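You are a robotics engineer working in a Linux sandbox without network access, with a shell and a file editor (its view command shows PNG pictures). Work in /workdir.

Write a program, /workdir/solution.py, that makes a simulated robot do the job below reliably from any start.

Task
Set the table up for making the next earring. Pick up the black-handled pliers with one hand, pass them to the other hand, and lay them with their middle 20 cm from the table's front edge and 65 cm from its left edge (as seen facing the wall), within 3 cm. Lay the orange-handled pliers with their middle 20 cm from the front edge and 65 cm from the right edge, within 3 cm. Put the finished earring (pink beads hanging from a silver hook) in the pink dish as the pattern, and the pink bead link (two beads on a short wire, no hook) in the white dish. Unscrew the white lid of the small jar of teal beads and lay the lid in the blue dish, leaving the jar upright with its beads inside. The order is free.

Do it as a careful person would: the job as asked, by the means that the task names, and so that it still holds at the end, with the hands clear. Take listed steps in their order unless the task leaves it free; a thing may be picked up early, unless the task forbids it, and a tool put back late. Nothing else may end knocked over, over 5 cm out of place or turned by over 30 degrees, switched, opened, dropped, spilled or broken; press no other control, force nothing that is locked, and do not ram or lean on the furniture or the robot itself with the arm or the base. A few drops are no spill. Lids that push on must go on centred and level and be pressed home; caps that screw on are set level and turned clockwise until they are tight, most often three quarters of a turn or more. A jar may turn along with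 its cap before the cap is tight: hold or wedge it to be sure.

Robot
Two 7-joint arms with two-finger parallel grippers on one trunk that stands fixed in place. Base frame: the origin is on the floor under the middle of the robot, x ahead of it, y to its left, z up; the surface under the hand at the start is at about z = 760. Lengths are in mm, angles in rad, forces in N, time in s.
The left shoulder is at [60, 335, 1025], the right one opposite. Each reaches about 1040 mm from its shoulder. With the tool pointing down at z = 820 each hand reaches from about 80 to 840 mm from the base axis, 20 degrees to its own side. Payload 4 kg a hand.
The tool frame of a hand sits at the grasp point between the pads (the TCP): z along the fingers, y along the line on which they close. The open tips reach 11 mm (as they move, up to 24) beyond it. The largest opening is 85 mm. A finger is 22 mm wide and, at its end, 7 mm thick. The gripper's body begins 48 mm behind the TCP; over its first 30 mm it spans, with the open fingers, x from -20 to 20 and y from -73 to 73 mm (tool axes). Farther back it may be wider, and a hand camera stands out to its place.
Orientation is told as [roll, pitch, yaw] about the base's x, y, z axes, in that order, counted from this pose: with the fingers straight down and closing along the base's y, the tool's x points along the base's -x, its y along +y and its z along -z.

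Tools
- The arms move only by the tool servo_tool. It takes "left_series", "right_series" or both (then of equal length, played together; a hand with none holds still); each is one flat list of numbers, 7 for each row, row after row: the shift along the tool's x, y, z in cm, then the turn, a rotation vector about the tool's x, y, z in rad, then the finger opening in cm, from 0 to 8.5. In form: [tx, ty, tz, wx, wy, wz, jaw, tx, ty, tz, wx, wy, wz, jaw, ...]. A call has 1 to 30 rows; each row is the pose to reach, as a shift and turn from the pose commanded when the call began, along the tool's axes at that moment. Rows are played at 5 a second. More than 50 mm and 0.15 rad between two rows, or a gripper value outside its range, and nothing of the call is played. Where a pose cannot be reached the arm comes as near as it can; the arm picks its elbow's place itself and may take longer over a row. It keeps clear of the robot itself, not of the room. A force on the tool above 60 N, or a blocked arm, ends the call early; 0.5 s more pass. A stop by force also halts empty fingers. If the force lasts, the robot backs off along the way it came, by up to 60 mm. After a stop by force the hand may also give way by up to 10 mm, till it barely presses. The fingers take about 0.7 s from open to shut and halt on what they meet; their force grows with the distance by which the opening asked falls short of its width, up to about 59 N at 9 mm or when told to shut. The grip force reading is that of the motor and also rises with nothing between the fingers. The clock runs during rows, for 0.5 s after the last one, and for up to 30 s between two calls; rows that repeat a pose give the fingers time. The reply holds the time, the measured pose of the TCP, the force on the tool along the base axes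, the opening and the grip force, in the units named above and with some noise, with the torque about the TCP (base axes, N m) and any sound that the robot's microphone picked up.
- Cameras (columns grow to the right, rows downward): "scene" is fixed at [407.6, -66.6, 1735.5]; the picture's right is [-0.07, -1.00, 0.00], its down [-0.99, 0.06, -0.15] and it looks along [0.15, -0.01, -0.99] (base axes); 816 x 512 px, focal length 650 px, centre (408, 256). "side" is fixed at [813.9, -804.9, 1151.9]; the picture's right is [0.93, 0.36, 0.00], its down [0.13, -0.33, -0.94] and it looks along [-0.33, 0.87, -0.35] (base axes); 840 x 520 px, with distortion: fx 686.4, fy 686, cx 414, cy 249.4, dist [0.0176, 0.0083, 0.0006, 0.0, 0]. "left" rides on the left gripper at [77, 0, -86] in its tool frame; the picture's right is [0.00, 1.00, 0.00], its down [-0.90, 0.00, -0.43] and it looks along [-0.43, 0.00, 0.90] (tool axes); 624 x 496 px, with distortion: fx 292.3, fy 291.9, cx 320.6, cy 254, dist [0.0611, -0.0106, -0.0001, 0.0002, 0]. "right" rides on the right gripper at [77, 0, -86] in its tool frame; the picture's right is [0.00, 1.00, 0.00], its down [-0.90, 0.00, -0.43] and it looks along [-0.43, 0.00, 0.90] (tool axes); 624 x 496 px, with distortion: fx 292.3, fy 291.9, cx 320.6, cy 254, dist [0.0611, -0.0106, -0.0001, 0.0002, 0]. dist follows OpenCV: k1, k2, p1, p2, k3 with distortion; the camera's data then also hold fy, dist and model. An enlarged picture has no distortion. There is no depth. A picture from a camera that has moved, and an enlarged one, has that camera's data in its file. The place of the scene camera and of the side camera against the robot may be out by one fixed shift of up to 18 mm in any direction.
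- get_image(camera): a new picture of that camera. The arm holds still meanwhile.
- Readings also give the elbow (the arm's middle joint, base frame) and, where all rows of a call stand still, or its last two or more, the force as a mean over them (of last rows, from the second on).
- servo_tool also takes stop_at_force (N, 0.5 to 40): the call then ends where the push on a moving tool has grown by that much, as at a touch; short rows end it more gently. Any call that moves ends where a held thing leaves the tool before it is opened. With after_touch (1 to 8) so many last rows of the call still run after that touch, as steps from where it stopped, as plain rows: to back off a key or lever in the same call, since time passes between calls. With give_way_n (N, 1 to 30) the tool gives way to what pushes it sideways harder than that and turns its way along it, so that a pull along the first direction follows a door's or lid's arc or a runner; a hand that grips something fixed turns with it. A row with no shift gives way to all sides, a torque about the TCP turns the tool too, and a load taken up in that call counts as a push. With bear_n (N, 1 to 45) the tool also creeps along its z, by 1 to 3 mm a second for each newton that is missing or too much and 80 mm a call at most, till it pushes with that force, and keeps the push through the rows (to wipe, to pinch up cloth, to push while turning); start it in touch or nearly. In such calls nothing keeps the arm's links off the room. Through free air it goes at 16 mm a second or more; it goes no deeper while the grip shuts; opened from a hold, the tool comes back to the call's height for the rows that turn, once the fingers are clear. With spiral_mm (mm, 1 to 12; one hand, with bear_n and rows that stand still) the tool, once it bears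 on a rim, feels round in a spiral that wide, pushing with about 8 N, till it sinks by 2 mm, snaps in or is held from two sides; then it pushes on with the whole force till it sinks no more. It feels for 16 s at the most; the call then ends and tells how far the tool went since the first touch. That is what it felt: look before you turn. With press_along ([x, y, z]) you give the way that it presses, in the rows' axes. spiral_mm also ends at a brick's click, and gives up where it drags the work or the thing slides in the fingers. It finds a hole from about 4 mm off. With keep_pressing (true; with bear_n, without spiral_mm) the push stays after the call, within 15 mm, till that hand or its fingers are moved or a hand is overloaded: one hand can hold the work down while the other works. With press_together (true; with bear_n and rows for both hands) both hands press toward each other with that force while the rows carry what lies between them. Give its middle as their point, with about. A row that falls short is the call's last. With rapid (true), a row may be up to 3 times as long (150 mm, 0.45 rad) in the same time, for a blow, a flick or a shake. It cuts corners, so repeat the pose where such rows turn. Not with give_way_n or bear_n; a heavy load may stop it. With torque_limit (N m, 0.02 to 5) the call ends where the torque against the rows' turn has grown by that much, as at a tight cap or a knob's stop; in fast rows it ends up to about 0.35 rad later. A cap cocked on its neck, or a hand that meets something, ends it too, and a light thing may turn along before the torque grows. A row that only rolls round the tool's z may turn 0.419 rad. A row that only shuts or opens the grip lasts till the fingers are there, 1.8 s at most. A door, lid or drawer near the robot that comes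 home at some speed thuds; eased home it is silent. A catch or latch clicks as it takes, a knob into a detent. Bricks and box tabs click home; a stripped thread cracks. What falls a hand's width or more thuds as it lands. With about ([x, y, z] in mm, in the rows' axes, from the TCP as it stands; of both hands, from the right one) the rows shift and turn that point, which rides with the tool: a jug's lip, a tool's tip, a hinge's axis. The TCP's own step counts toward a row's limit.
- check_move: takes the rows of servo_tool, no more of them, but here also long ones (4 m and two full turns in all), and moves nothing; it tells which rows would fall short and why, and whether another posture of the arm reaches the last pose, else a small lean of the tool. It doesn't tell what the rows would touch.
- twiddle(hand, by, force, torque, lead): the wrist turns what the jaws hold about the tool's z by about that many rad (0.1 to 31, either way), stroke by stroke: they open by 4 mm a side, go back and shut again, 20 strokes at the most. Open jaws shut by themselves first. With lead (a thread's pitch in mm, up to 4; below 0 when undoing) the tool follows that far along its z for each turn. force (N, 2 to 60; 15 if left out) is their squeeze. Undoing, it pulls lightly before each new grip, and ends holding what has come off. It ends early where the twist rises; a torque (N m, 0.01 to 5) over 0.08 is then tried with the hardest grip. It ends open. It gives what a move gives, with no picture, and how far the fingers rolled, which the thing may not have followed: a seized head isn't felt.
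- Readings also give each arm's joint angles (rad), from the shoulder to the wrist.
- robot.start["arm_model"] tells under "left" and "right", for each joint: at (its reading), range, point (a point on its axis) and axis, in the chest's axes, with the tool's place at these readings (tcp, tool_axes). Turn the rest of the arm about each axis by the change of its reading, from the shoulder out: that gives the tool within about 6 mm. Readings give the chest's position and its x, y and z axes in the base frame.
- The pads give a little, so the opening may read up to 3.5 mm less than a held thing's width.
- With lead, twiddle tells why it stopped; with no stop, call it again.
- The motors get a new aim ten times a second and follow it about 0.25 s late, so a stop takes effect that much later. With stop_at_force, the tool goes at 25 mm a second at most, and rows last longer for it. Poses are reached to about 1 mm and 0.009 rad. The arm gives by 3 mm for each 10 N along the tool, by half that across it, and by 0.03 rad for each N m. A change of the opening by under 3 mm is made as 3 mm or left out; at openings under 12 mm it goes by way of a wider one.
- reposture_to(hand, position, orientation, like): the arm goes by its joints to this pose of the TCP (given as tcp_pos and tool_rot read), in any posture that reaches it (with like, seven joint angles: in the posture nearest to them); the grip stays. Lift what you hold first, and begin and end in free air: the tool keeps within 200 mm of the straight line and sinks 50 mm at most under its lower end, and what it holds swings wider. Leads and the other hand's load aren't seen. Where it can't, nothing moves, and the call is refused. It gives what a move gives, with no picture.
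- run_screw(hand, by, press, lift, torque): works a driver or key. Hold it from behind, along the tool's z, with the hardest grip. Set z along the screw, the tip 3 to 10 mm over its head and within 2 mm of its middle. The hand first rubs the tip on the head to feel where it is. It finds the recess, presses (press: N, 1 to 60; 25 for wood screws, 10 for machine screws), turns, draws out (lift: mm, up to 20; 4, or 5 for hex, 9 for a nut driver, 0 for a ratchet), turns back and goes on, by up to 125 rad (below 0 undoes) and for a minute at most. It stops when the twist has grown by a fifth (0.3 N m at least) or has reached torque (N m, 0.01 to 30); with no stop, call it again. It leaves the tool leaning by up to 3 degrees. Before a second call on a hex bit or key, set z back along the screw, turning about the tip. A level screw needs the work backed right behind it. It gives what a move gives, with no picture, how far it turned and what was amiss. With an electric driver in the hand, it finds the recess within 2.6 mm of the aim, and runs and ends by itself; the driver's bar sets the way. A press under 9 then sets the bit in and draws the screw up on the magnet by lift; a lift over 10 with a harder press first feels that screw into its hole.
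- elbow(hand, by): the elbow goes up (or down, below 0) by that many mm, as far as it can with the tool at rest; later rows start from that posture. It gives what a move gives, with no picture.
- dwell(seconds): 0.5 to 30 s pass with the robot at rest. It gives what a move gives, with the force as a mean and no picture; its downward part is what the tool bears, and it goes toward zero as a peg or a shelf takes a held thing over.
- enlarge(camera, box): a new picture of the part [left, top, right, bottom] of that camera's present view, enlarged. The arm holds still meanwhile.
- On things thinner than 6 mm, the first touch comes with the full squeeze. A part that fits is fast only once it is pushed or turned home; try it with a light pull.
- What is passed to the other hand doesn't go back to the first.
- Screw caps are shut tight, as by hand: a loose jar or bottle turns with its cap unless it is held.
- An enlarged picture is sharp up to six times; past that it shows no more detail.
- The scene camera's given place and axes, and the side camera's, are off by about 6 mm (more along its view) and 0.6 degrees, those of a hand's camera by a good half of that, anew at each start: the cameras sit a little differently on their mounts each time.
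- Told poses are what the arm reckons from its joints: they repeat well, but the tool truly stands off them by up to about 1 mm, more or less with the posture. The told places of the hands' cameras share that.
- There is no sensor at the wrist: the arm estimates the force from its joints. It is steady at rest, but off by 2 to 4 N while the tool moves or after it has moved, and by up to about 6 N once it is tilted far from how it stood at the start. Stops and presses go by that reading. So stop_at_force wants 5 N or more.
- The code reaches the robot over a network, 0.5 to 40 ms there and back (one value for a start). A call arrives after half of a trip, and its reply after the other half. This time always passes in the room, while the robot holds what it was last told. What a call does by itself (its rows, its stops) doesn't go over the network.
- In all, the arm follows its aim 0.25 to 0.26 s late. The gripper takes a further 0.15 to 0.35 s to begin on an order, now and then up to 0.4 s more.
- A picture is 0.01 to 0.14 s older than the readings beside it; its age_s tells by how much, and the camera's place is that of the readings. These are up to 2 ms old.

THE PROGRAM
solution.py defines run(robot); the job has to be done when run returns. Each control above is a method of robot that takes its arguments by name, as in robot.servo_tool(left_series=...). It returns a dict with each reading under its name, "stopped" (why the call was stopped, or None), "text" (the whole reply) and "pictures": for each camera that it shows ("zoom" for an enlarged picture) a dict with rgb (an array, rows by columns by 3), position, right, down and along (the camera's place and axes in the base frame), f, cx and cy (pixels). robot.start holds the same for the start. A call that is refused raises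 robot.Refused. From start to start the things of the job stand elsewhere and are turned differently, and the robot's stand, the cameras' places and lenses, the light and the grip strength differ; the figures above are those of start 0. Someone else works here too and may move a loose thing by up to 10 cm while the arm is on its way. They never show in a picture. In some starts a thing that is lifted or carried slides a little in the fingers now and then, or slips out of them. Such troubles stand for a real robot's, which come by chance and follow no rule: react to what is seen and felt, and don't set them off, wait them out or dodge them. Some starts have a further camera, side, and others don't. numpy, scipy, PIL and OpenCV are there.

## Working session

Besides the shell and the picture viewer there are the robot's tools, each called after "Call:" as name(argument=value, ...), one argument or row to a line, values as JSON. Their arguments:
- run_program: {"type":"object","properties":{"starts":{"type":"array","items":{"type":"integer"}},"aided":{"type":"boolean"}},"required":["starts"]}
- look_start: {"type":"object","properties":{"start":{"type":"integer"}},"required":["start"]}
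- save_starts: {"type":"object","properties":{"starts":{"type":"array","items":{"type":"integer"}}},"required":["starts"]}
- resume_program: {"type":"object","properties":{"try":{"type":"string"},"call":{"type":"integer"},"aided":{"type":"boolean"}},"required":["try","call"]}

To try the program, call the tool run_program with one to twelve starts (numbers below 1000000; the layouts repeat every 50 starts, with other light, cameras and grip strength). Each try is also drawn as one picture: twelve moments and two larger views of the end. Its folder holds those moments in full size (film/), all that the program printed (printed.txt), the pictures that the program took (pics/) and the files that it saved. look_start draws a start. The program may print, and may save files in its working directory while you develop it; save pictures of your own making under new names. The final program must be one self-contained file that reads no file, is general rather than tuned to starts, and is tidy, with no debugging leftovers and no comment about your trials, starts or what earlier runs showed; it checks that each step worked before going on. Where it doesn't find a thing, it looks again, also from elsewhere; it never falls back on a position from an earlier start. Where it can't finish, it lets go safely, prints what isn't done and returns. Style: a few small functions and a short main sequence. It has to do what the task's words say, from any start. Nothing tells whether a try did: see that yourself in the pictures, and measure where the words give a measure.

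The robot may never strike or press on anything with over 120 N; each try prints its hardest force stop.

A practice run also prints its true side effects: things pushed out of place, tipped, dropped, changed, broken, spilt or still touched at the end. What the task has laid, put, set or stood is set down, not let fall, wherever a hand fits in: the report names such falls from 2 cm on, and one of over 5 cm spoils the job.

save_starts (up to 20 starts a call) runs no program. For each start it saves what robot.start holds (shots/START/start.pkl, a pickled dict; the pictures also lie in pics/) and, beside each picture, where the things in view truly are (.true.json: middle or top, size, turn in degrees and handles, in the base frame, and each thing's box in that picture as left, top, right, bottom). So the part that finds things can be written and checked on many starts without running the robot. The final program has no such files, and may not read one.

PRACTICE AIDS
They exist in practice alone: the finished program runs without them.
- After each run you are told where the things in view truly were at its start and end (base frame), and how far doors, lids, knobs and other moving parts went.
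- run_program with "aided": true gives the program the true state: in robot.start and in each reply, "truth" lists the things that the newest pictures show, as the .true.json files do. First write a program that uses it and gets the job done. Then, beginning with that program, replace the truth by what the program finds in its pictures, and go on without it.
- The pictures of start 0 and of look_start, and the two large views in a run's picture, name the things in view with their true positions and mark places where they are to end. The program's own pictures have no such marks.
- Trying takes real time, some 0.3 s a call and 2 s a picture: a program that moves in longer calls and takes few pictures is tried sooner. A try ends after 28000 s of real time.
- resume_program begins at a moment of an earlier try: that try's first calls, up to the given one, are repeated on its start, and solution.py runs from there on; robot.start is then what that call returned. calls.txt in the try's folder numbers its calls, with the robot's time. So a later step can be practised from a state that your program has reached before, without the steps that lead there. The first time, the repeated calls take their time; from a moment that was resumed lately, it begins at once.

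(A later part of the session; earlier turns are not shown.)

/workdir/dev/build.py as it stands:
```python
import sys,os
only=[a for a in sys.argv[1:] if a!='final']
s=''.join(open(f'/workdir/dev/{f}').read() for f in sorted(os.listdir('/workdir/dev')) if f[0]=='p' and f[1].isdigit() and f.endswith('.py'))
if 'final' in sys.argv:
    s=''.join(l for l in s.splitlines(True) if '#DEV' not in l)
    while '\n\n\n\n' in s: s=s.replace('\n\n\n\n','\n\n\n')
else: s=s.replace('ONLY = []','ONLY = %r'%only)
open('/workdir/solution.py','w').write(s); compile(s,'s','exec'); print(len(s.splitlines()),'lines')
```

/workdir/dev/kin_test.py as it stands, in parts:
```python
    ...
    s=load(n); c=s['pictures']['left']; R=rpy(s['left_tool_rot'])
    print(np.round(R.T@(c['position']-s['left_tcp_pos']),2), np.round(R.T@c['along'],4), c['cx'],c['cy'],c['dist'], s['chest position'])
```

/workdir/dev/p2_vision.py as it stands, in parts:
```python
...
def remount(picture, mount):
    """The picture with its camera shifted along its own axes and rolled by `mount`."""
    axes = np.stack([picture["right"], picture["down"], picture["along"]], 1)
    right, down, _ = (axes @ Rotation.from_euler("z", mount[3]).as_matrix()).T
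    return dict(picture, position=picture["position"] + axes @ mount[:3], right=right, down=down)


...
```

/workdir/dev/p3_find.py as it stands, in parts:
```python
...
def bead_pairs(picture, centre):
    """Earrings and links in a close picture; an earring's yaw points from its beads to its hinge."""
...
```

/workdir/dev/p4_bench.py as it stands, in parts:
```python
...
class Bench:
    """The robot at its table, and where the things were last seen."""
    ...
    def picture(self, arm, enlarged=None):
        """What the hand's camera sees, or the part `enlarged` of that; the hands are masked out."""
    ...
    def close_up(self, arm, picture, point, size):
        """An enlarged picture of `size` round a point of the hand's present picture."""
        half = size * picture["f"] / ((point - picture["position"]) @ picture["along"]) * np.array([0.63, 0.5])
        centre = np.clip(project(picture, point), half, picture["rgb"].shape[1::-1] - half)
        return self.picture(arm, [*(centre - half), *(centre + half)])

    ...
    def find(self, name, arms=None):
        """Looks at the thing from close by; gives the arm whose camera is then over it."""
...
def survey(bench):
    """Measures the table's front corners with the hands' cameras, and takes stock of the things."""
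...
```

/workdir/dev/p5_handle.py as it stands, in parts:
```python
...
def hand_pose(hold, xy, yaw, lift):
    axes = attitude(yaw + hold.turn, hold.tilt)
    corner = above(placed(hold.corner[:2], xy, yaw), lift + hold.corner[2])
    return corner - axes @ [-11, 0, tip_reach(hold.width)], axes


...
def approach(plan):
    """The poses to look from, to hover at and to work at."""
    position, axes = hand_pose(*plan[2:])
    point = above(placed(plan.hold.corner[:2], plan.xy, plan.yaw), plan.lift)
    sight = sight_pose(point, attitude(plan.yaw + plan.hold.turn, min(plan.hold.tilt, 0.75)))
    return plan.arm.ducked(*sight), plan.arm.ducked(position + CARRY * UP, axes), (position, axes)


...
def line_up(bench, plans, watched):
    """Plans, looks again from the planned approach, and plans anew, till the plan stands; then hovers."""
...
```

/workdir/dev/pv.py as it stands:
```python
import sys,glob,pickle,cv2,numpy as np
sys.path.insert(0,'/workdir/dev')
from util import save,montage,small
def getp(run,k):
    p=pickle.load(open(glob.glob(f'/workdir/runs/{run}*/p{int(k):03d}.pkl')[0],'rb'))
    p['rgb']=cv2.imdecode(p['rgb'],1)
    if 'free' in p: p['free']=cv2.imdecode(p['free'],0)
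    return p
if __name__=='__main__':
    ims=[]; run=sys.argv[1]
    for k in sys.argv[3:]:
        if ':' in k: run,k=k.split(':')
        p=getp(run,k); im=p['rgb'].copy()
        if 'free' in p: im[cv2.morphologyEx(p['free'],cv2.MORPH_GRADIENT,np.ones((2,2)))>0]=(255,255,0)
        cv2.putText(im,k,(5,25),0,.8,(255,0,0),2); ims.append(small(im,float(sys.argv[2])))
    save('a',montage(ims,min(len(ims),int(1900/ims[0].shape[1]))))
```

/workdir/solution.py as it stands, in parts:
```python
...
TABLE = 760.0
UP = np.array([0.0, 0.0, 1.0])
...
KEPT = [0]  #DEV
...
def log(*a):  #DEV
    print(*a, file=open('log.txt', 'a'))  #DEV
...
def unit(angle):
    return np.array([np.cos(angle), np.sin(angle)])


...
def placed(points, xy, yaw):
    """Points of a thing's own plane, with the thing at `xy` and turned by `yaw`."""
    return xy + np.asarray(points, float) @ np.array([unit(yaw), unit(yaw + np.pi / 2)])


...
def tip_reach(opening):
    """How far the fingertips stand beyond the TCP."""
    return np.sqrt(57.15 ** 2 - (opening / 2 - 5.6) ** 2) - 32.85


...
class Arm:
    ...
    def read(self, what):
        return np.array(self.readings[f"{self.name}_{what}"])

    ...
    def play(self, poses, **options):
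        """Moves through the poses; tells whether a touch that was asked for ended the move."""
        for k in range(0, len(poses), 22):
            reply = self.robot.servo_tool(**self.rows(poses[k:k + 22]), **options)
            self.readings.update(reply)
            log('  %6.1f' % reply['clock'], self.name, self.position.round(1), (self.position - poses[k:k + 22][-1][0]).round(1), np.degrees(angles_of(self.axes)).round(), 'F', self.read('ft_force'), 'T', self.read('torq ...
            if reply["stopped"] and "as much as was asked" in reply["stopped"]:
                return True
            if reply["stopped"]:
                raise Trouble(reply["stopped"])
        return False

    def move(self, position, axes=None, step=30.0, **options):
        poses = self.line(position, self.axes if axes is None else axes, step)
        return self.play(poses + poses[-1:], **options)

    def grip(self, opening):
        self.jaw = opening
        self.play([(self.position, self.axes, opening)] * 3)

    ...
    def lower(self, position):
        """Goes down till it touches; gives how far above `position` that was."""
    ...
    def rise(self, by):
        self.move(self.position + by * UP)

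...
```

```bash
cd /workdir/dev; cat > exp1.py <<'E'


def run(robot):
    bench = Bench(robot)
    survey(bench)
    name = "earring"
    bench.find(name)
    rng = np.random.default_rng(int(abs(robot.start["left_tcp_pos"][0]) * 10 + bench.places[name].xy[1]))
    trials = [(t, a) for t in (0.55, 0.75) for a in (-4.5, -3, -1.5, 0, 1.5, 3)]
    rng.shuffle(trials)
    misses = 0
    for tilt, aim in trials:
        try:
            holds = [(0, Hold((*(aim * unit(end)), 0), end, tilt, 5.7, 14)) for end in (0, np.pi)]
            def plans():
                seen = bench.places[name]
                return [Plan(0, arm, hold, seen.xy, seen.yaw, 0.0) for _, hold in holds for arm in bench.arms]
            plan = line_up(bench, plans, name)
            arm, hold = plan.arm, plan.hold
            touch = arm.lower(hand_pose(*plan[2:])[0])
            corner = arm.position + arm.axes @ [-11, 0, tip_reach(5.7)]
            pic = bench.close_up(arm, bench.picture(arm), corner + 3 * UP, 40)
            pairs = bead_pairs(pic, corner[:2])
            heading = plan.yaw + hold.turn
            rel = [placed(corner[:2] - s.xy, 0, -heading).round(1).tolist() for _, s in pairs]
            told = placed(corner[:2] - plan.xy, 0, -heading).round(1).tolist()
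            res = 'lost'
            try:
                arm.grip(2.5)
                res = '%.1f %.0f' % (arm.read('opening'), arm.read('grip_force'))
                bench.close_up(arm, pic if 0 else remount(dict(bench.picture(arm)), np.zeros(4)), corner + 3 * UP, 40)
                arm.rise(12)
                arm.move(arm.position - 11.5 * UP, step=4)
                res += ' -> %.1f %.0f' % (arm.read('opening'), arm.read('grip_force'))
            except Trouble as e:
                res += ' LEFT'
            log('RES', tilt, 'T' if hold.turn == 0 else 'H', aim, 'told', told, 'seen', rel, 'z %.1f' % (corner[2] - TABLE), res, 'pic', KEPT[0])
            arm.grip(14)
            arm.move(*approach(plan)[0])
        except (Trouble, robot.Refused) as e:
            log('TROUBLE', e)
            misses += 1
            if misses > 1: break
E
python build.py >/dev/null; cat exp1.py >> ../solution.py
```

```text
(no output)
```

Call:
run_program(
  starts=[3,4,5,6,10,21,33,39],
)

```text
start 3: the program ran to its end; ended at 244 s after 233 calls; force stops 0; side effects: none; picture: runs/013_start3/film.png
truly, at the start (base frame, mm): flat-nose pliers middle [789.0, -14.0, 765.0], turned -90.0 degrees; work table top [700.0, 50.0, 760.0], turned -90.0 degrees; round-nose pliers middle [652.0, -70.0, 766.0], turned -90.0 degrees; bead earring middle [583.0, 226.0, 761.0], turned -166.0 degrees; sorting dish middle [760.0, -210.0, 772.0], turned -90.0 degrees; bead link middle [744.0, 146.0, 763.0], turned 114.0 degrees; sorting dish middle [422.0, -257.0, 772.0], turned -1.0 degrees; teal bead jar middle [530.0, -190.0, 789.0], turned -90.0 degrees; sorting dish middle [405.0, -56.0, 772.0], turned -177.0 degrees; jar lid middle [530.0, -190.0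, 815.0], turned -90.0 degrees; ear hook middle [655.0, 126.0, 761.0], turned -29.0 degrees; bead drop middle [593.0, 236.0, 763.0], turned to -101.7 degrees (shut -125.0, open 125.0); ear hook middle [671.0, 100.0, 761.0], turned -5.0 degrees; ear hook middle [670.0, 95.0, 761.0], turned -92.0 degrees; ear hook middle [643.0, 205.0, 761.0], turned -35.0 degrees; ear hook middle [671.0, 69.0, 761.0], turned 9.0 degrees
truly, at the end (base frame, mm): flat-nose pliers middle [789.0, -14.0, 765.0], turned -90.0 degrees; work table top [700.0, 50.0, 760.0], turned -90.0 degrees; round-nose pliers middle [652.0, -70.0, 766.0], turned -90.0 degrees; bead earring middle [569.0, 221.0, 762.0], turned -156.0 degrees; sorting dish middle [760.0, -210.0, 772.0], turned -90.0 degrees; bead link middle [744.0, 146.0, 763.0], turned 114.0 degrees; sorting dish middle [422.0, -257.0, 772.0], turned -1.0 degrees; teal bead jar middle [530.0, -190.0, 789.0], turned -90.0 degrees; sorting dish middle [405.0, -56.0, 772.0], turned -177.0 degrees; bead drop middle [566.0, 237.0, 763.0], turned to -4.8 degrees (shut -125.0, open 125.0); head pin middle [618.0, 264.0, 761.0], turned 160.0 degrees; head pin middle [622.0, 264.0, 761.0], turned 164.0 degrees; head pin middle [626.0, 263.0, 761.0], turned 169.0 degrees; head pin middle [631.0, 263.0, 761.0], turned 174.0 degrees; head pin middle [635.0, 266.0, 761.0], turned 178.0 degrees; head pin middle [639.0, 263.0, 761.0], turned -178.0 degrees
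truly, parts that move: bead drop turns from -125 (shut) to 125 (open) degrees: -101.7 at the start, -125 to -4.8 on the way, -4.8 at the end; round-nose pliers handle turns from 0 (shut) to 15 (open) degrees: -0 at the start, -0 to -0 on the way, -0 at the end; kitchen scale tare button slides from 0 (shut) to 2 (open) mm: -0 at the start, -0 to -0 on the way, -0 at the end; cleaner start key slides from 0 (shut) to 2 (open) mm: -0 at the start, -0 to -0 on the way, -0 at the end; pin end turns from 0 (shut) to 85 (open) degrees: -0 at the start, -0 to -0 on the way, -0 at the end; pin end turns from 0 (shut) to 85 (open) degrees: -0 at the start, -0 to -0 on the way, -0 at the end; pin end turns from 0 (shut) to 85 (open) degrees: -0 at the start, -0 to -0 on the way, -0 at the end; pin end turns from 0 (shut) to 85 (open) degrees: -0 at the start, -0 to -0 on the way, -0 at the end

start 4: the program ran to its end; ended at 239 s after 233 calls; force stops 0; side effects: none; picture: runs/013_start4/film.png
truly, at the start (base frame, mm): flat-nose pliers middle [739.0, 36.0, 765.0], turned -90.0 degrees; work table top [650.0, 100.0, 760.0], turned -90.0 degrees; round-nose pliers middle [642.0, 21.0, 766.0], turned -90.0 degrees; bead earring middle [522.0, 126.0, 761.0], turned 0.0 degrees; sorting dish middle [710.0, -160.0, 772.0], turned -90.0 degrees; bead link middle [694.0, 196.0, 763.0], turned 114.0 degrees; sorting dish middle [600.0, -150.0, 772.0], turned -90.0 degrees; teal bead jar middle [480.0, -140.0, 789.0], turned -90.0 degrees; sorting dish middle [393.0, 169.0, 772.0], turned -48.0 degrees; jar lid middle [480.0, -140.0, 815.0], turned -90.0 degrees; brass bangle middle [620.0, -320.0, 762.0], turned -90.0 degrees; sponge middle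 [580.0, -430.0, 776.0]; steel bangle middle [650.0, -235.0, 762.0], turned -90.0 degrees; bead drop middle [510.0, 119.0, 763.0], turned to -101.7 degrees (shut -125.0, open 125.0); ear hook middle [593.0, 255.0, 761.0], turned -35.0 degrees; ear hook middle [605.0, 176.0, 761.0], turned -29.0 degrees
truly, at the end (base frame, mm): flat-nose pliers middle [739.0, 36.0, 765.0], turned -90.0 degrees; work table top [650.0, 100.0, 760.0], turned -90.0 degrees; round-nose pliers middle [642.0, 21.0, 766.0], turned -90.0 degrees; bead earring middle [531.0, 120.0, 762.0], turned -98.0 degrees; sorting dish middle [710.0, -160.0, 772.0], turned -90.0 degrees; bead link middle [694.0, 196.0, 763.0], turned 114.0 degrees; sorting dish middle [600.0, -150.0, 772.0], turned -90.0 degrees; teal bead jar middle [480.0, -140.0, 789.0], turned -90.0 degrees; sorting dish middle [393.0, 169.0, 772.0], turned -48.0 degrees; bead drop middle [515.0, 126.0, 763.0], turned to 1.5 degrees (shut -125.0, open 125.0); spacer bead middle [555.0, 182.0, 762.0], turned -20.0 degrees; spacer bead middle [554.0, 194.0, 762.0], turned -131.0 degrees; spacer bead middle [551.0, 203.0, 762.0], turned -39.0 degrees; spacer bead middle [563.0, 189.0, 762.0], turned -146.0 degrees; spacer bead middle [568.0, 182.0, 762.0], turned 55.0 degrees; spacer bead middle [554.0, 212.0, 762.0], turned 156.0 degrees
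truly, parts that move: bead drop turns from -125 (shut) to 125 (open) degrees: -101.7 at the start, -125 to 2 on the way, 1.5 at the end; kitchen scale tare button slides from 0 (shut) to 2 (open) mm: -0 at the start, -0 to -0 on the way, -0 at the end; round-nose pliers handle turns from 0 (shut) to 15 (open) degrees: -0 at the start, -0 to -0 on the way, -0 at the end

start 5: the program ran to its end; ended at 214 s after 204 calls; force stops 1, the hardest at 60 N; side effects: none; picture: runs/013_start5/film.png
truly, at the start (base frame, mm): flat-nose pliers middle [739.0, 36.0, 765.0], turned -90.0 degrees; work table top [650.0, 100.0, 760.0], turned -90.0 degrees; round-nose pliers middle [535.0, 14.0, 766.0], turned -90.0 degrees; bead earring middle [490.0, 92.0, 761.0], turned 169.0 degrees; sorting dish middle [710.0, -160.0, 772.0], turned -90.0 degrees; bead link middle [694.0, 196.0, 763.0], turned 114.0 degrees; sorting dish middle [389.0, -142.0, 772.0], turned 117.0 degrees; teal bead jar middle [480.0, -140.0, 789.0], turned -90.0 degrees; sorting dish middle [370.0, 34.0, 772.0], turned 43.0 degrees; jar lid middle [480.0, -140.0, 815.0], turned -90.0 degrees; brass bangle middle [620.0, -320.0, 762.0], turned -90.0 degrees; steel bangle middle [650.0, -235.0, 762.0], turned -90.0 degrees; ear hook middle [593.0, 255.0, 761.0], turned -35.0 degrees; head pin middle [568.0, 314.0, 761.0], turned 160.0 degrees; head pin middle [572.0, 314.0, 761.0], turned 164.0 degrees; head pin middle [576.0, 313.0, 761.0], turned 169.0 degrees
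truly, at the end (base frame, mm): flat-nose pliers middle [739.0, 36.0, 765.0], turned -90.0 degrees; work table top [650.0, 100.0, 760.0], turned -90.0 degrees; round-nose pliers middle [535.0, 14.0, 766.0], turned -90.0 degrees; bead earring middle [487.0, 105.0, 761.0], turned 85.0 degrees; sorting dish middle [710.0, -160.0, 772.0], turned -90.0 degrees; bead link middle [694.0, 196.0, 763.0], turned 114.0 degrees; sorting dish middle [389.0, -142.0, 772.0], turned 117.0 degrees; teal bead jar middle [480.0, -140.0, 789.0], turned -90.0 degrees; sorting dish middle [370.0, 34.0, 772.0], turned 43.0 degrees; bead drop middle [503.0, 99.0, 763.0], turned to -2.2 degrees (shut -125.0, open 125.0); round-nose pliers handle middle [509.0, 10.0, 766.0], turned to -0.0 degrees (shut 0.0, open 15.0); spacer bead middle [555.0, 182.0, 762.0], turned -20.0 degrees; spacer bead middle [554.0, 194.0, 762.0], turned -131.0 degrees; spacer bead middle [551.0, 203.0, 762.0], turned -39.0 degrees; spacer bead middle [563.0, 189.0, 762.0], turned -146.0 degrees; spacer bead middle [568.0, 182.0, 762.0], turned 55.0 degrees
truly, parts that move: kitchen scale tare button slides from 0 (shut) to 2 (open) mm: -0 at the start, -0 to -0 on the way, -0 at the end; round-nose pliers handle turns from 0 (shut) to 15 (open) degrees: -0 at the start, -0 to -0 on the way, -0 at the end; bead drop turns from -125 (shut) to 125 (open) degrees: -101.7 at the start, -101.7 to -2.2 on the way, -2.2 at the end

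start 6: the program ran to its end; ended at 229 s after 226 calls; force stops 0; side effects: none; picture: runs/013_start6/film.png
truly, at the start (base frame, mm): flat-nose pliers middle [789.0, 86.0, 765.0], turned -90.0 degrees; work table top [700.0, 150.0, 760.0], turned -90.0 degrees; round-nose pliers middle [677.0, 80.0, 766.0], turned -90.0 degrees; bead earring middle [602.0, 129.0, 761.0], turned -137.0 degrees; sorting dish middle [667.0, -59.0, 772.0], turned 79.0 degrees; bead link middle [744.0, 246.0, 763.0], turned 114.0 degrees; sorting dish middle [561.0, -187.0, 772.0], turned 37.0 degrees; teal bead jar middle [530.0, -90.0, 789.0], turned -90.0 degrees; sorting dish middle [383.0, 234.0, 772.0], turned 93.0 degrees; jar lid middle [530.0, -90.0, 815.0], turned -90.0 degrees; bead drop middle [606.0, 143.0, 763.0], turned to -101.7 degrees (shut -125.0, open 125.0); ear hook middle [643.0, 305.0, 761.0], turned -35.0 degrees; ear hook middle [655.0, 226.0, 761.0], turned -29.0 degrees; ear hook middle [671.0, 200.0, 761.0], turned -5.0 degrees; ear hook middle [670.0, 195.0, 761.0], turned -92.0 degrees; ear hook middle [683.0, 287.0, 761.0], turned -151.0 degrees
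truly, at the end (base frame, mm): flat-nose pliers middle [789.0, 86.0, 765.0], turned -90.0 degrees; work table top [700.0, 150.0, 760.0], turned -90.0 degrees; round-nose pliers middle [677.0, 80.0, 766.0], turned -90.0 degrees; bead earring middle [593.0, 128.0, 762.0], turned 116.0 degrees; sorting dish middle [667.0, -59.0, 772.0], turned 79.0 degrees; bead link middle [744.0, 246.0, 763.0], turned 114.0 degrees; sorting dish middle [561.0, -187.0, 772.0], turned 37.0 degrees; teal bead jar middle [530.0, -90.0, 789.0], turned -90.0 degrees; sorting dish middle [383.0, 234.0, 772.0], turned 93.0 degrees; jar lid middle [530.0, -90.0, 815.0], turned -90.0 degrees; bead drop middle [609.0, 132.0, 763.0], turned to 4.9 degrees (shut -125.0, open 125.0); round-nose pliers handle middle [651.0, 76.0, 766.0], turned to -0.0 degrees (shut 0.0, open 15.0); ear hook middle [671.0, 169.0, 761.0], turned 9.0 degrees; spacer bead middle [605.0, 232.0, 762.0], turned -20.0 degrees; ear hook middle [670.0, 169.0, 761.0], turned -166.0 degrees; spacer bead middle [618.0, 232.0, 762.0], turned 55.0 degrees
truly, parts that move: bead drop turns from -125 (shut) to 125 (open) degrees: -101.7 at the start, -128.2 to 4.9 on the way, 4.9 at the end; round-nose pliers handle turns from 0 (shut) to 15 (open) degrees: -0 at the start, -0 to -0 on the way, -0 at the end; kitchen scale tare button slides from 0 (shut) to 2 (open) mm: -0 at the start, -0 to -0 on the way, -0 at the end; cleaner start key slides from 0 (shut) to 2 (open) mm: -0 at the start, -0 to -0 on the way, -0 at the end

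start 10: the program ran to its end; ended at 136 s after 128 calls; force stops 0; side effects: none; picture: runs/013_start10/film.png
truly, at the start (base frame, mm): flat-nose pliers middle [789.0, 86.0, 765.0], turned -90.0 degrees; work table top [700.0, 150.0, 760.0], turned -90.0 degrees; round-nose pliers middle [711.0, 33.0, 766.0], turned -90.0 degrees; bead earring middle [568.0, 340.0, 761.0], turned 33.0 degrees; sorting dish middle [631.0, -33.0, 772.0], turned -1.0 degrees; bead link middle [744.0, 246.0, 763.0], turned 114.0 degrees; sorting dish middle [558.0, -218.0, 772.0], turned -125.0 degrees; teal bead jar middle [530.0, -90.0, 789.0], turned -90.0 degrees; sorting dish middle [475.0, 31.0, 772.0], turned -75.0 degrees; jar lid middle [530.0, -90.0, 815.0], turned -90.0 degrees; bead drop middle [562.0, 327.0, 763.0], turned to -101.7 degrees (shut -125.0, open 125.0); ear hook middle [643.0, 305.0, 761.0], turned -35.0 degrees; head pin middle [618.0, 364.0, 761.0], turned 160.0 degrees; head pin middle [622.0, 364.0, 761.0], turned 164.0 degrees; head pin middle [626.0, 363.0, 761.0], turned 169.0 degrees; head pin middle [631.0, 363.0, 761.0], turned 174.0 degrees
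truly, at the end (base frame, mm): flat-nose pliers middle [789.0, 86.0, 765.0], turned -90.0 degrees; work table top [700.0, 150.0, 760.0], turned -90.0 degrees; round-nose pliers middle [711.0, 33.0, 766.0], turned -90.0 degrees; bead earring middle [572.0, 352.0, 762.0], turned -76.0 degrees; sorting dish middle [631.0, -33.0, 772.0], turned -1.0 degrees; bead link middle [744.0, 246.0, 763.0], turned 114.0 degrees; sorting dish middle [558.0, -218.0, 772.0], turned -125.0 degrees; teal bead jar middle [530.0, -90.0, 789.0], turned -90.0 degrees; sorting dish middle [475.0, 31.0, 772.0], turned -75.0 degrees; bead drop middle [555.0, 353.0, 763.0], turned to -12.8 degrees (shut -125.0, open 125.0); spacer bead middle [603.0, 272.0, 762.0], turned -4.0 degrees; spacer bead middle [604.0, 262.0, 762.0], turned 156.0 degrees; spacer bead middle [601.0, 253.0, 762.0], turned -39.0 degrees; spacer bead middle [604.0, 244.0, 762.0], turned -131.0 degrees; spacer bead middle [617.0, 275.0, 762.0], turned -5.0 degrees; head pin middle [618.0, 364.0, 761.0], turned 160.0 degrees
truly, parts that move: bead drop turns from -125 (shut) to 125 (open) degrees: -101.7 at the start, -125 to 34.5 on the way, -12.8 at the end; kitchen scale tare button slides from 0 (shut) to 2 (open) mm: -0 at the start, -0 to -0 on the way, -0 at the end; pin end turns from 0 (shut) to 85 (open) degrees: -0 at the start, -0 to -0 on the way, -0 at the end; pin end turns from 0 (shut) to 85 (open) degrees: -0 at the start, -0 to -0 on the way, -0 at the end; pin end turns from 0 (shut) to 85 (open) degrees: -0 at the start, -0 to -0 on the way, -0 at the end; pin end turns from 0 (shut) to 85 (open) degrees: -0 at the start, -0 to -0 on the way, -0 at the end; pin end turns from 0 (shut) to 85 (open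) degrees: -0 at the start, -0 to -0 on the way, -0 at the end; pin end turns from 0 (shut) to 85 (open) degrees: -0 at the start, -0 to -0 on the way, -0 at the end

start 21: the program ran to its end; ended at 304 s after 259 calls; force stops 0; side effects: none; picture: runs/013_start21/film.png
truly, at the start (base frame, mm): flat-nose pliers middle [789.0, -14.0, 765.0], turned -90.0 degrees; work table top [700.0, 50.0, 760.0], turned -90.0 degrees; round-nose pliers middle [615.0, -67.0, 766.0], turned -90.0 degrees; sorting dish middle [760.0, -210.0, 772.0], turned -90.0 degrees; bead link middle [744.0, 146.0, 763.0], turned 114.0 degrees; sorting dish middle [610.0, -204.0, 772.0], turned -85.0 degrees; teal bead jar middle [530.0, -190.0, 789.0], turned -90.0 degrees; sorting dish middle [387.0, 190.0, 772.0], turned 1.0 degrees; jar lid middle [530.0, -190.0, 815.0], turned -90.0 degrees; bead drop middle [584.0, 180.0, 763.0], turned to -101.7 degrees (shut -125.0, open 125.0); brass bangle middle [670.0, -370.0, 762.0], turned -90.0 degrees; sponge middle [630.0, -480.0, 776.0]; steel bangle middle [700.0, -285.0, 762.0], turned -90.0 degrees; round-nose pliers handle middle [589.0, -71.0, 766.0], turned to -0.0 degrees (shut 0.0, open 15.0); gift box lid middle [820.0, -310.0, 781.0], turned -90.0 degrees; water jug middle [680.0, -625.0, 832.0], turned -70.0 degrees
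truly, at the end (base frame, mm): flat-nose pliers middle [789.0, -14.0, 765.0], turned -90.0 degrees; work table top [700.0, 50.0, 760.0], turned -90.0 degrees; round-nose pliers middle [615.0, -67.0, 766.0], turned -90.0 degrees; bead earring middle [593.0, 191.0, 762.0], turned 21.0 degrees; sorting dish middle [760.0, -210.0, 772.0], turned -90.0 degrees; bead link middle [744.0, 146.0, 763.0], turned 114.0 degrees; sorting dish middle [610.0, -204.0, 772.0], turned -85.0 degrees; teal bead jar middle [530.0, -190.0, 789.0], turned -90.0 degrees; sorting dish middle [387.0, 190.0, 772.0], turned 1.0 degrees; ear hook middle [671.0, 69.0, 761.0], turned 9.0 degrees; ear hook middle [670.0, 69.0, 761.0], turned -166.0 degrees; ear hook middle [670.0, 95.0, 761.0], turned -92.0 degrees; ear hook middle [671.0, 100.0, 761.0], turned -5.0 degrees; spacer bead middle [618.0, 132.0, 762.0], turned 55.0 degrees; ear hook middle [655.0, 126.0, 761.0], turned -29.0 degrees; spacer bead middle [605.0, 132.0, 762.0], turned -20.0 degrees
truly, parts that move: bead drop turns from -125 (shut) to 125 (open) degrees: -101.7 at the start, -101.9 to 8.3 on the way, -14 at the end; round-nose pliers handle turns from 0 (shut) to 15 (open) degrees: -0 at the start, -0 to -0 on the way, -0 at the end; kitchen scale tare button slides from 0 (shut) to 2 (open) mm: -0 at the start, -0 to -0 on the way, -0 at the end; cleaner start key slides from 0 (shut) to 2 (open) mm: -0 at the start, -0 to -0 on the way, -0 at the end; cleaner time key slides from 0 (shut) to 2 (open) mm: -0 at the start, -0 to -0 on the way, -0 at the end; flat-nose pliers handle turns from 0 (shut) to 24 (open) degrees: -0 at the start, -0 to -0 on the way, -0 at the end; pin end turns from 0 (shut) to 85 (open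) degrees: -0 at the start, -0 to -0 on the way, -0 at the end

start 33: the program ran to its end; ended at 231 s after 226 calls; force stops 0; side effects: none; picture: runs/013_start33/film.png
truly, at the start (base frame, mm): flat-nose pliers middle [839.0, 86.0, 765.0], turned -90.0 degrees; work table top [750.0, 150.0, 760.0], turned -90.0 degrees; round-nose pliers middle [710.0, 52.0, 766.0], turned -90.0 degrees; bead earring middle [627.0, 273.0, 761.0], turned 57.0 degrees; sorting dish middle [810.0, -110.0, 772.0], turned -90.0 degrees; bead link middle [794.0, 246.0, 763.0], turned 114.0 degrees; sorting dish middle [700.0, -100.0, 772.0], turned -90.0 degrees; teal bead jar middle [580.0, -90.0, 789.0], turned -90.0 degrees; sorting dish middle [463.0, 162.0, 772.0], turned -92.0 degrees; jar lid middle [580.0, -90.0, 815.0], turned -90.0 degrees; bead drop middle [627.0, 259.0, 763.0], turned to -101.7 degrees (shut -125.0, open 125.0); steel bangle middle [750.0, -185.0, 762.0], turned -90.0 degrees; round-nose pliers handle middle [684.0, 48.0, 766.0], turned to -0.0 degrees (shut 0.0, open 15.0); brass bangle middle [720.0, -270.0, 762.0], turned -90.0 degrees; ear hook middle [705.0, 226.0, 761.0], turned -29.0 degrees; sponge middle [680.0, -380.0, 776.0]
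truly, at the end (base frame, mm): flat-nose pliers middle [839.0, 86.0, 765.0], turned -90.0 degrees; work table top [750.0, 150.0, 760.0], turned -90.0 degrees; round-nose pliers middle [710.0, 52.0, 766.0], turned -90.0 degrees; bead earring middle [626.0, 265.0, 761.0], turned -36.0 degrees; sorting dish middle [810.0, -110.0, 772.0], turned -90.0 degrees; bead link middle [794.0, 246.0, 763.0], turned 114.0 degrees; sorting dish middle [700.0, -100.0, 772.0], turned -90.0 degrees; teal bead jar middle [580.0, -90.0, 789.0], turned -90.0 degrees; sorting dish middle [463.0, 162.0, 772.0], turned -92.0 degrees; bead drop middle [613.0, 254.0, 763.0], turned to -5.3 degrees (shut -125.0, open 125.0); spacer bead middle [655.0, 232.0, 762.0], turned -20.0 degrees; spacer bead middle [654.0, 244.0, 762.0], turned -131.0 degrees; spacer bead middle [668.0, 232.0, 762.0], turned 55.0 degrees; spacer bead middle [663.0, 239.0, 762.0], turned -146.0 degrees; spacer bead middle [651.0, 253.0, 762.0], turned -39.0 degrees; round-nose pliers handle middle [684.0, 48.0, 766.0], turned to -0.0 degrees (shut 0.0, open 15.0)
truly, parts that move: bead drop turns from -125 (shut) to 125 (open) degrees: -101.7 at the start, -125 to -0.6 on the way, -5.3 at the end; round-nose pliers handle turns from 0 (shut) to 15 (open) degrees: -0 at the start, -0 to -0 on the way, -0 at the end; kitchen scale tare button slides from 0 (shut) to 2 (open) mm: -0 at the start, -0 to -0 on the way, -0 at the end; flat-nose pliers handle turns from 0 (shut) to 24 (open) degrees: -0 at the start, -0 to -0 on the way, -0 at the end

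start 39: the program ran to its end; ended at 269 s after 260 calls; force stops 2, the hardest at 60 N; side effects: none; picture: runs/013_start39/film.png
truly, at the start (base frame, mm): flat-nose pliers middle [789.0, 36.0, 765.0], turned -90.0 degrees; work table top [700.0, 100.0, 760.0], turned -90.0 degrees; round-nose pliers middle [712.0, -9.0, 766.0], turned -90.0 degrees; bead earring middle [575.0, 206.0, 761.0], turned -131.0 degrees; sorting dish middle [579.0, -273.0, 772.0], turned -78.0 degrees; bead link middle [744.0, 196.0, 763.0], turned 114.0 degrees; sorting dish middle [650.0, -150.0, 772.0], turned -90.0 degrees; teal bead jar middle [530.0, -140.0, 789.0], turned -90.0 degrees; sorting dish middle [411.0, 56.0, 772.0], turned -159.0 degrees; bead drop middle [577.0, 220.0, 763.0], turned to -101.7 degrees (shut -125.0, open 125.0); jar lid middle [530.0, -140.0, 815.0], turned -90.0 degrees; head pin middle [635.0, 316.0, 761.0], turned 178.0 degrees; head pin middle [639.0, 313.0, 761.0], turned -178.0 degrees; head pin middle [643.0, 314.0, 761.0], turned -174.0 degrees; round-nose pliers handle middle [686.0, -13.0, 766.0], turned to -0.0 degrees (shut 0.0, open 15.0); steel bangle middle [700.0, -235.0, 762.0], turned -90.0 degrees
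truly, at the end (base frame, mm): flat-nose pliers middle [789.0, 36.0, 765.0], turned -90.0 degrees; work table top [700.0, 100.0, 760.0], turned -90.0 degrees; round-nose pliers middle [712.0, -9.0, 766.0], turned -90.0 degrees; bead earring middle [498.0, -38.0, 762.0], turned -55.0 degrees; sorting dish middle [579.0, -273.0, 772.0], turned -78.0 degrees; sorting dish middle [650.0, -150.0, 772.0], turned -90.0 degrees; teal bead jar middle [530.0, -140.0, 789.0], turned -90.0 degrees; sorting dish middle [411.0, 56.0, 772.0], turned -159.0 degrees; bead drop middle [482.0, -44.0, 763.0], turned to -2.8 degrees (shut -125.0, open 125.0); round-nose pliers handle middle [686.0, -13.0, 766.0], turned to -0.0 degrees (shut 0.0, open 15.0); jar lid middle [530.0, -140.0, 815.0], turned -90.0 degrees; flat-nose pliers handle middle [784.0, 75.0, 764.0], turned to -0.0 degrees (shut 0.0, open 24.0); heart charm middle [803.0, -22.0, 770.0], turned 25.0 degrees; heart charm middle [810.0, 9.0, 770.0], turned -172.0 degrees; heart charm middle [800.0, -72.0, 770.0], turned 20.0 degrees; heart charm middle [817.0, -5.0, 770.0], turned -93.0 degrees
truly, parts that move: bead drop turns from -125 (shut) to 125 (open) degrees: -101.7 at the start, -125 to -2.8 on the way, -2.8 at the end; round-nose pliers handle turns from 0 (shut) to 15 (open) degrees: -0 at the start, -0 to -0 on the way, -0 at the end; kitchen scale tare button slides from 0 (shut) to 2 (open) mm: -0 at the start, -0 to -0 on the way, -0 at the end; cleaner start key slides from 0 (shut) to 2 (open) mm: -0 at the start, -0 to -0 on the way, -0 at the end; cleaner time key slides from 0 (shut) to 2 (open) mm: -0 at the start, -0 to -0 on the way, -0 at the end; flat-nose pliers handle turns from 0 (shut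) to 24 (open) degrees: -0 at the start, -0 to -0 on the way, -0 at the end; hook eye turns from 0 (shut) to 70 (open) degrees: -0 at the start, -0 to -0 on the way, -0 at the end; pin end turns from 0 (shut) to 85 (open) degrees: 40 at the start, 40 to 40 on the way, 40 at the end
```

```bash
cd /workdir; for f in runs/013_start*; do grep -E "^(RES|TROUBLE)" $f/log.txt | sed "s/^/${f#*start} /; s/RES //"; done | cut -c1-120 | sort -k2,2 -k3,3 -k4,4n
```

```text
39 0.55 H -4.5 told [-4.7, 0.5] seen [[-4.9, 0.5]] z 0.3 5.6 53 -> 5.6 53 pic 101
5 0.55 H -4.5 told [-4.5, 0.2] seen [[-3.8, 0.4]] z 0.1 5.8 57 -> 5.8 58 pic 64
6 0.55 H -4.5 told [-4.9, -0.3] seen [[-4.8, -0.4]] z 0.4 5.6 60 -> 5.6 60 pic 62
3 0.55 H -3 told [-1.9, 0.3] seen [[-1.4, 1.2]] z 0.3 5.6 66 -> 5.6 67 pic 18
39 0.55 H -3 told [-3.4, -0.7] seen [[-3.9, -1.4]] z 1.0 5.6 53 -> 5.6 53 pic 18
5 0.55 H -3 told [-2.8, 0.2] seen [[-1.8, -0.1]] z -0.1 5.8 58 -> 5.8 58 pic 58
6 0.55 H -3 told [-3.2, -0.2] seen [[-3.5, -0.1]] z 0.7 5.6 60 -> 5.6 60 pic 56
39 0.55 H -1.5 told [-1.9, 0.3] seen [[-2.2, 0.1]] z 0.2 5.6 53 -> 5.6 53 pic 89
5 0.55 H -1.5 told [-1.3, -0.5] seen [[-0.2, -0.5]] z -0.0 5.8 58 -> 5.8 57 pic 70
6 0.55 H -1.5 told [-1.7, 0.1] seen [[-1.5, -0.1]] z 0.5 5.6 60 -> 5.6 60 pic 30
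21 0.55 H 0 told [0.0, 0.2] seen [[0.6, 0.3]] z 0.1 5.6 49 -> 5.6 50 pic 63
39 0.55 H 0 told [-0.5, -0.1] seen [[0.3, -1.1]] z 0.4 5.6 53 -> 5.6 53 pic 50
5 0.55 H 0 told [-0.5, 0.4] seen [[0.6, 0.7]] z 0.1 5.8 58 -> 5.8 58 pic 24
6 0.55 H 0 told [-0.2, -0.1] seen [[0.0, -0.3]] z 0.6 5.6 60 -> 5.6 60 pic 38
21 0.55 H 1.5 told [1.3, 0.0] seen [[1.4, 0.1]] z 0.0 5.6 49 -> 5.6 50 pic 21
3 0.55 H 1.5 told [1.7, 0.4] seen [[1.9, 0.2]] z 0.4 5.6 66 -> 5.6 67 pic 30
39 0.55 H 1.5 told [1.9, 0.0] seen [[2.9, -0.6]] z 0.1 5.2 52 -> 5.2 52 pic 56
5 0.55 H 1.5 told [1.4, -0.2] seen [[2.4, 0.1]] z 0.1 6.1 58 -> 6.1 58 pic 76
6 0.55 H 1.5 told [1.2, 0.5] seen [[1.1, 0.5]] z 0.5 5.6 60 -> 5.6 60 pic 68
39 0.55 H 3 told [3.3, -0.2] seen [[4.0, -1.2]] z 0.5 3.2 50 -> 3.2 50 pic 44
5 0.55 H 3 told [3.3, -0.7] seen [[3.7, -0.5]] z 0.1 6.1 58 -> 6.1 58 pic 48
6 0.55 H 3 told [3.9, -0.9] seen [[3.7, -0.6]] z 0.7 5.2 59 -> 5.2 59 pic 80
21 0.55 T -4.5 told [-5.0, -0.5] seen [[-4.4, -0.5]] z -0.9 5.6 50 -> 5.6 50 pic 45
3 0.55 T -4.5 told [-4.9, 0.3] seen [[-5.0, 0.1]] z 0.2 5.6 66 -> 5.6 66 pic 40
33 0.55 T -4.5 told [-4.5, -0.6] seen [[-3.7, -0.4]] z 0.1 6.1 58 -> 6.1 58 pic 81
4 0.55 T -4.5 told [-5.3, 0.1] seen [[-5.0, 0.1]] z 0.8 5.7 62 -> 5.7 62 pic 71
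21 0.55 T -3 told [-2.8, 0.1] seen [[-2.7, -0.2]] z -0.6 5.6 49 -> 5.6 49 pic 27
33 0.55 T -3 told [-3.1, -0.4] seen [[-2.0, -0.1]] z 0.1 5.8 58 -> 5.8 57 pic 33
4 0.55 T -3 told [-2.7, 0.3] seen [[-2.0, 0.3]] z 0.7 5.7 62 -> 5.7 62 pic 47
21 0.55 T -1.5 told [-2.1, 0.4] seen [[-1.7, 0.4]] z -0.2 5.2 50 -> 5.2 49 pic 85
3 0.55 T -1.5 told [-1.8, -0.6] seen [[-1.8, -0.9]] z 0.1 0.0 59 LEFT pic 70
33 0.55 T -1.5 told [-2.2, -0.3] seen [[-0.5, 0.1]] z 0.1 3.8 56 LEFT pic 63
4 0.55 T -1.5 told [-2.1, 0.2] seen [[-2.0, 0.4]] z 0.9 5.7 62 -> 5.7 62 pic 27
3 0.55 T 0 told [0.0, -0.7] seen [[0.2, -0.8]] z 0.2 5.6 66 -> 5.6 67 pic 58
33 0.55 T 0 told [0.1, -0.1] seen [[1.5, -0.2]] z 0.1 5.8 58 -> 5.8 58 pic 45
4 0.55 T 0 told [0.5, 0.1] seen [[1.0, 0.3]] z 0.6 5.7 61 -> 5.7 61 pic 89
10 0.55 T 1.5 told [1.2, 0.7] seen [[2.7, 1.7]] z 0.3 5.5 53 -> 5.5 53 pic 30
33 0.55 T 1.5 told [1.3, -0.5] seen [[2.3, -0.3]] z -0.0 5.8 58 -> 5.8 58 pic 69
4 0.55 T 1.5 told [1.6, -0.2] seen [[2.3, -0.2]] z 0.7 5.7 62 -> 5.7 62 pic 77
10 0.55 T 3 told [3.1, -0.9] seen [[4.4, 0.1]] z 0.3 2.4 0 -> 2.9 0 pic 24
21 0.55 T 3 told [3.0, 0.4] seen [[3.4, 0.4]] z -0.2 2.8 47 -> 2.8 46 pic 79
3 0.55 T 3 told [2.6, 1.3] seen [[3.2, 1.3]] z 0.1 0.0 59 LEFT pic 46
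33 0.55 T 3 told [2.4, -0.5] seen [[3.4, -0.3]] z -0.0 5.8 58 -> 5.8 58 pic 57
4 0.55 T 3 told [3.3, 0.8] seen [[3.9, 0.7]] z 0.7 5.7 26 -> 5.7 27 pic 59
21 0.75 H -4.5 told [-4.7, -0.1] seen [[-4.6, 0.1]] z 0.1 1.6 17 -> 1.6 17 pic 71
39 0.75 H -4.5 told [-3.5, -1.5] seen [[-5.8, -2.5]] z 0.2 lost LEFT pic 38
5 0.75 H -4.5 told [-3.5, 0.6] seen [[-2.4, 0.6]] z -0.1 5.8 57 -> 5.8 58 pic 36
6 0.75 H -4.5 told [-5.6, -0.8] seen [[-5.4, -1.0]] z 0.7 9.6 40 -> 9.6 41 pic 24
39 0.75 H -3 told [-3.8, -0.1] seen [[-4.3, -0.4]] z -0.0 lost LEFT pic 28
6 0.75 H -3 told [-2.6, -0.5] seen [[-2.0, -0.8]] z 0.4 5.6 60 -> 5.6 60 pic 18
3 0.75 H -1.5 told [-0.6, 0.1] seen [[0.3, -3.3]] z 0.8 0.0 59 LEFT pic 24
39 0.75 H -1.5 told [-1.6, 0.1] seen [[-1.0, -0.9]] z 0.4 2.4 0 -> 2.4 0 pic 70
5 0.75 H -1.5 told [-1.1, -0.4] seen [[-0.1, -0.5]] z 0.2 5.8 58 -> 5.8 58 pic 42
6 0.75 H -1.5 told [-1.9, -0.7] seen [[-1.8, -0.8]] z 0.6 5.6 59 -> 5.6 60 pic 74
21 0.75 H 0 told [-0.7, 0.2] seen [[-0.3, 0.7]] z 0.1 5.6 50 -> 5.6 50 pic 33
39 0.75 H 0 told [-0.2, -0.3] seen [[-0.6, -0.4]] z 0.1 5.6 53 -> 5.6 53 pic 95
5 0.75 H 0 told [-0.2, 0.1] seen [[0.4, 0.2]] z 0.1 lost LEFT pic 52
6 0.75 H 0 told [-0.6, -0.1] seen [[-0.9, -0.1]] z 0.6 4.8 59 -> 4.8 59 pic 86
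39 0.75 H 1.5 told [1.5, 0.3] seen [[2.2, 0.2]] z -0.2 6.0 53 -> 6.0 53 pic 24
5 0.75 H 1.5 told [1.0, 0.5] seen [[1.7, 0.6]] z 0.2 5.8 58 -> 5.8 58 pic 18
6 0.75 H 1.5 told [1.3, 0.4] seen [[1.0, 0.3]] z 0.6 4.0 58 -> 4.0 58 pic 44
21 0.75 H 3 told [2.3, 0.4] seen [[2.3, 0.8]] z -0.1 5.2 50 -> 5.2 50 pic 57
39 0.75 H 3 told [2.9, 0.3] seen [[4.1, -0.3]] z 0.4 1.6 0 -> 1.6 0 pic 62
5 0.75 H 3 told [2.8, -0.4] seen [[4.1, -0.0]] z -0.1 5.8 58 -> 5.8 58 pic 30
6 0.75 H 3 told [2.2, -0.8] seen [[2.3, -0.9]] z 0.3 5.6 60 -> 5.6 60 pic 50
10 0.75 T -4.5 told [-4.7, 1.1] seen [[-2.9, 2.4]] z 0.4 5.5 53 -> 5.5 52 pic 36
3 0.75 T -4.5 told [-4.7, 0.6] seen [[-3.9, 0.8]] z -0.0 5.6 67 -> 5.6 66 pic 88
33 0.75 T -4.5 told [-4.9, 0.3] seen [[-3.7, 0.6]] z 0.0 5.8 58 -> 5.8 58 pic 51
4 0.75 T -4.5 told [-4.3, -0.8] seen [[-3.9, -0.6]] z 0.7 5.7 62 -> 5.7 62 pic 41
21 0.75 T -3 told [-2.5, 0.2] seen [[-1.9, -0.1]] z -0.8 5.6 50 -> 5.6 50 pic 51
3 0.75 T -3 told [-3.4, 0.2] seen [[-2.7, 0.2]] z -0.0 5.6 66 -> 5.6 66 pic 76
33 0.75 T -3 told [-4.3, -0.3] seen [[-3.0, 0.3]] z 0.1 6.1 57 -> 6.1 58 pic 87
4 0.75 T -3 told [-3.2, -0.1] seen [[-3.1, 0.2]] z 0.8 6.1 26 -> 6.1 26 pic 53
21 0.75 T -1.5 told [-1.7, 0.5] seen [[-1.0, 0.8]] z -1.2 5.6 50 -> 5.6 50 pic 39
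33 0.75 T -1.5 told [-1.9, -0.3] seen [[-1.0, 0.3]] z -0.0 5.8 58 -> 5.8 57 pic 21
4 0.75 T -1.5 told [-1.4, 0.4] seen [[-0.6, -0.0]] z 0.5 5.7 62 -> 5.7 61 pic 65
10 0.75 T 0 told [-0.1, 1.0] seen [[1.5, 1.8]] z 0.9 4.3 51 -> 4.3 52 pic 18
3 0.75 T 0 told [-0.2, 0.1] seen [[0.3, -0.3]] z 0.2 5.6 67 -> 5.6 67 pic 82
33 0.75 T 0 told [-0.4, -0.4] seen [[1.9, 2.0]] z 0.7 5.8 58 -> 5.8 58 pic 27
4 0.75 T 0 told [-0.8, -1.0] seen [[-0.1, -0.9]] z 0.9 5.7 61 -> 5.7 61 pic 35
10 0.75 T 1.5 told [1.9, 0.6] seen [[3.2, 1.9]] z 0.3 5.5 53 -> 5.5 53 pic 48
21 0.75 T 1.5 told [2.1, -0.4] seen [[2.8, -0.4]] z -0.1 5.6 50 -> 5.6 50 pic 91
3 0.75 T 1.5 told [1.3, 0.0] seen [[1.7, -0.2]] z 0.1 5.6 67 -> 5.6 67 pic 64
33 0.75 T 1.5 told [0.9, 0.1] seen [[2.2, 0.4]] z -0.1 5.8 58 -> 5.8 58 pic 75
4 0.75 T 1.5 told [2.1, 0.8] seen [[2.3, 1.0]] z 1.2 5.2 24 -> 5.2 24 pic 21
10 0.75 T 3 told [3.3, 0.2] seen [[4.2, 1.6]] z 0.2 5.5 53 -> 5.5 53 pic 42
3 0.75 T 3 told [3.1, 0.0] seen [[4.2, 0.0]] z 0.2 3.2 64 -> 2.8 64 pic 52
33 0.75 T 3 told [2.9, 0.6] seen [[3.8, 0.9]] z -0.0 5.8 58 -> 5.8 58 pic 39
4 0.75 T 3 told [2.8, -0.2] seen [[3.3, -0.2]] z 0.7 5.7 62 -> 5.7 62 pic 83
10 TROUBLE no way to reach it
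10 TROUBLE no way to reach it
5 TROUBLE no way to reach it
```

```bash
cd /workdir; python dev/pv.py 013_start3 0.5 68 70 44 46 22 24 013_start33:61 63 013_start39:38 28 68 70 013_start5:52 013_start21:69 71 013_start6:22 24 013_start10:16 18; python -c "
from PIL import Image; print(Image.open('/workdir/view/a.png').size)"
```

```text
(1872, 992)
```

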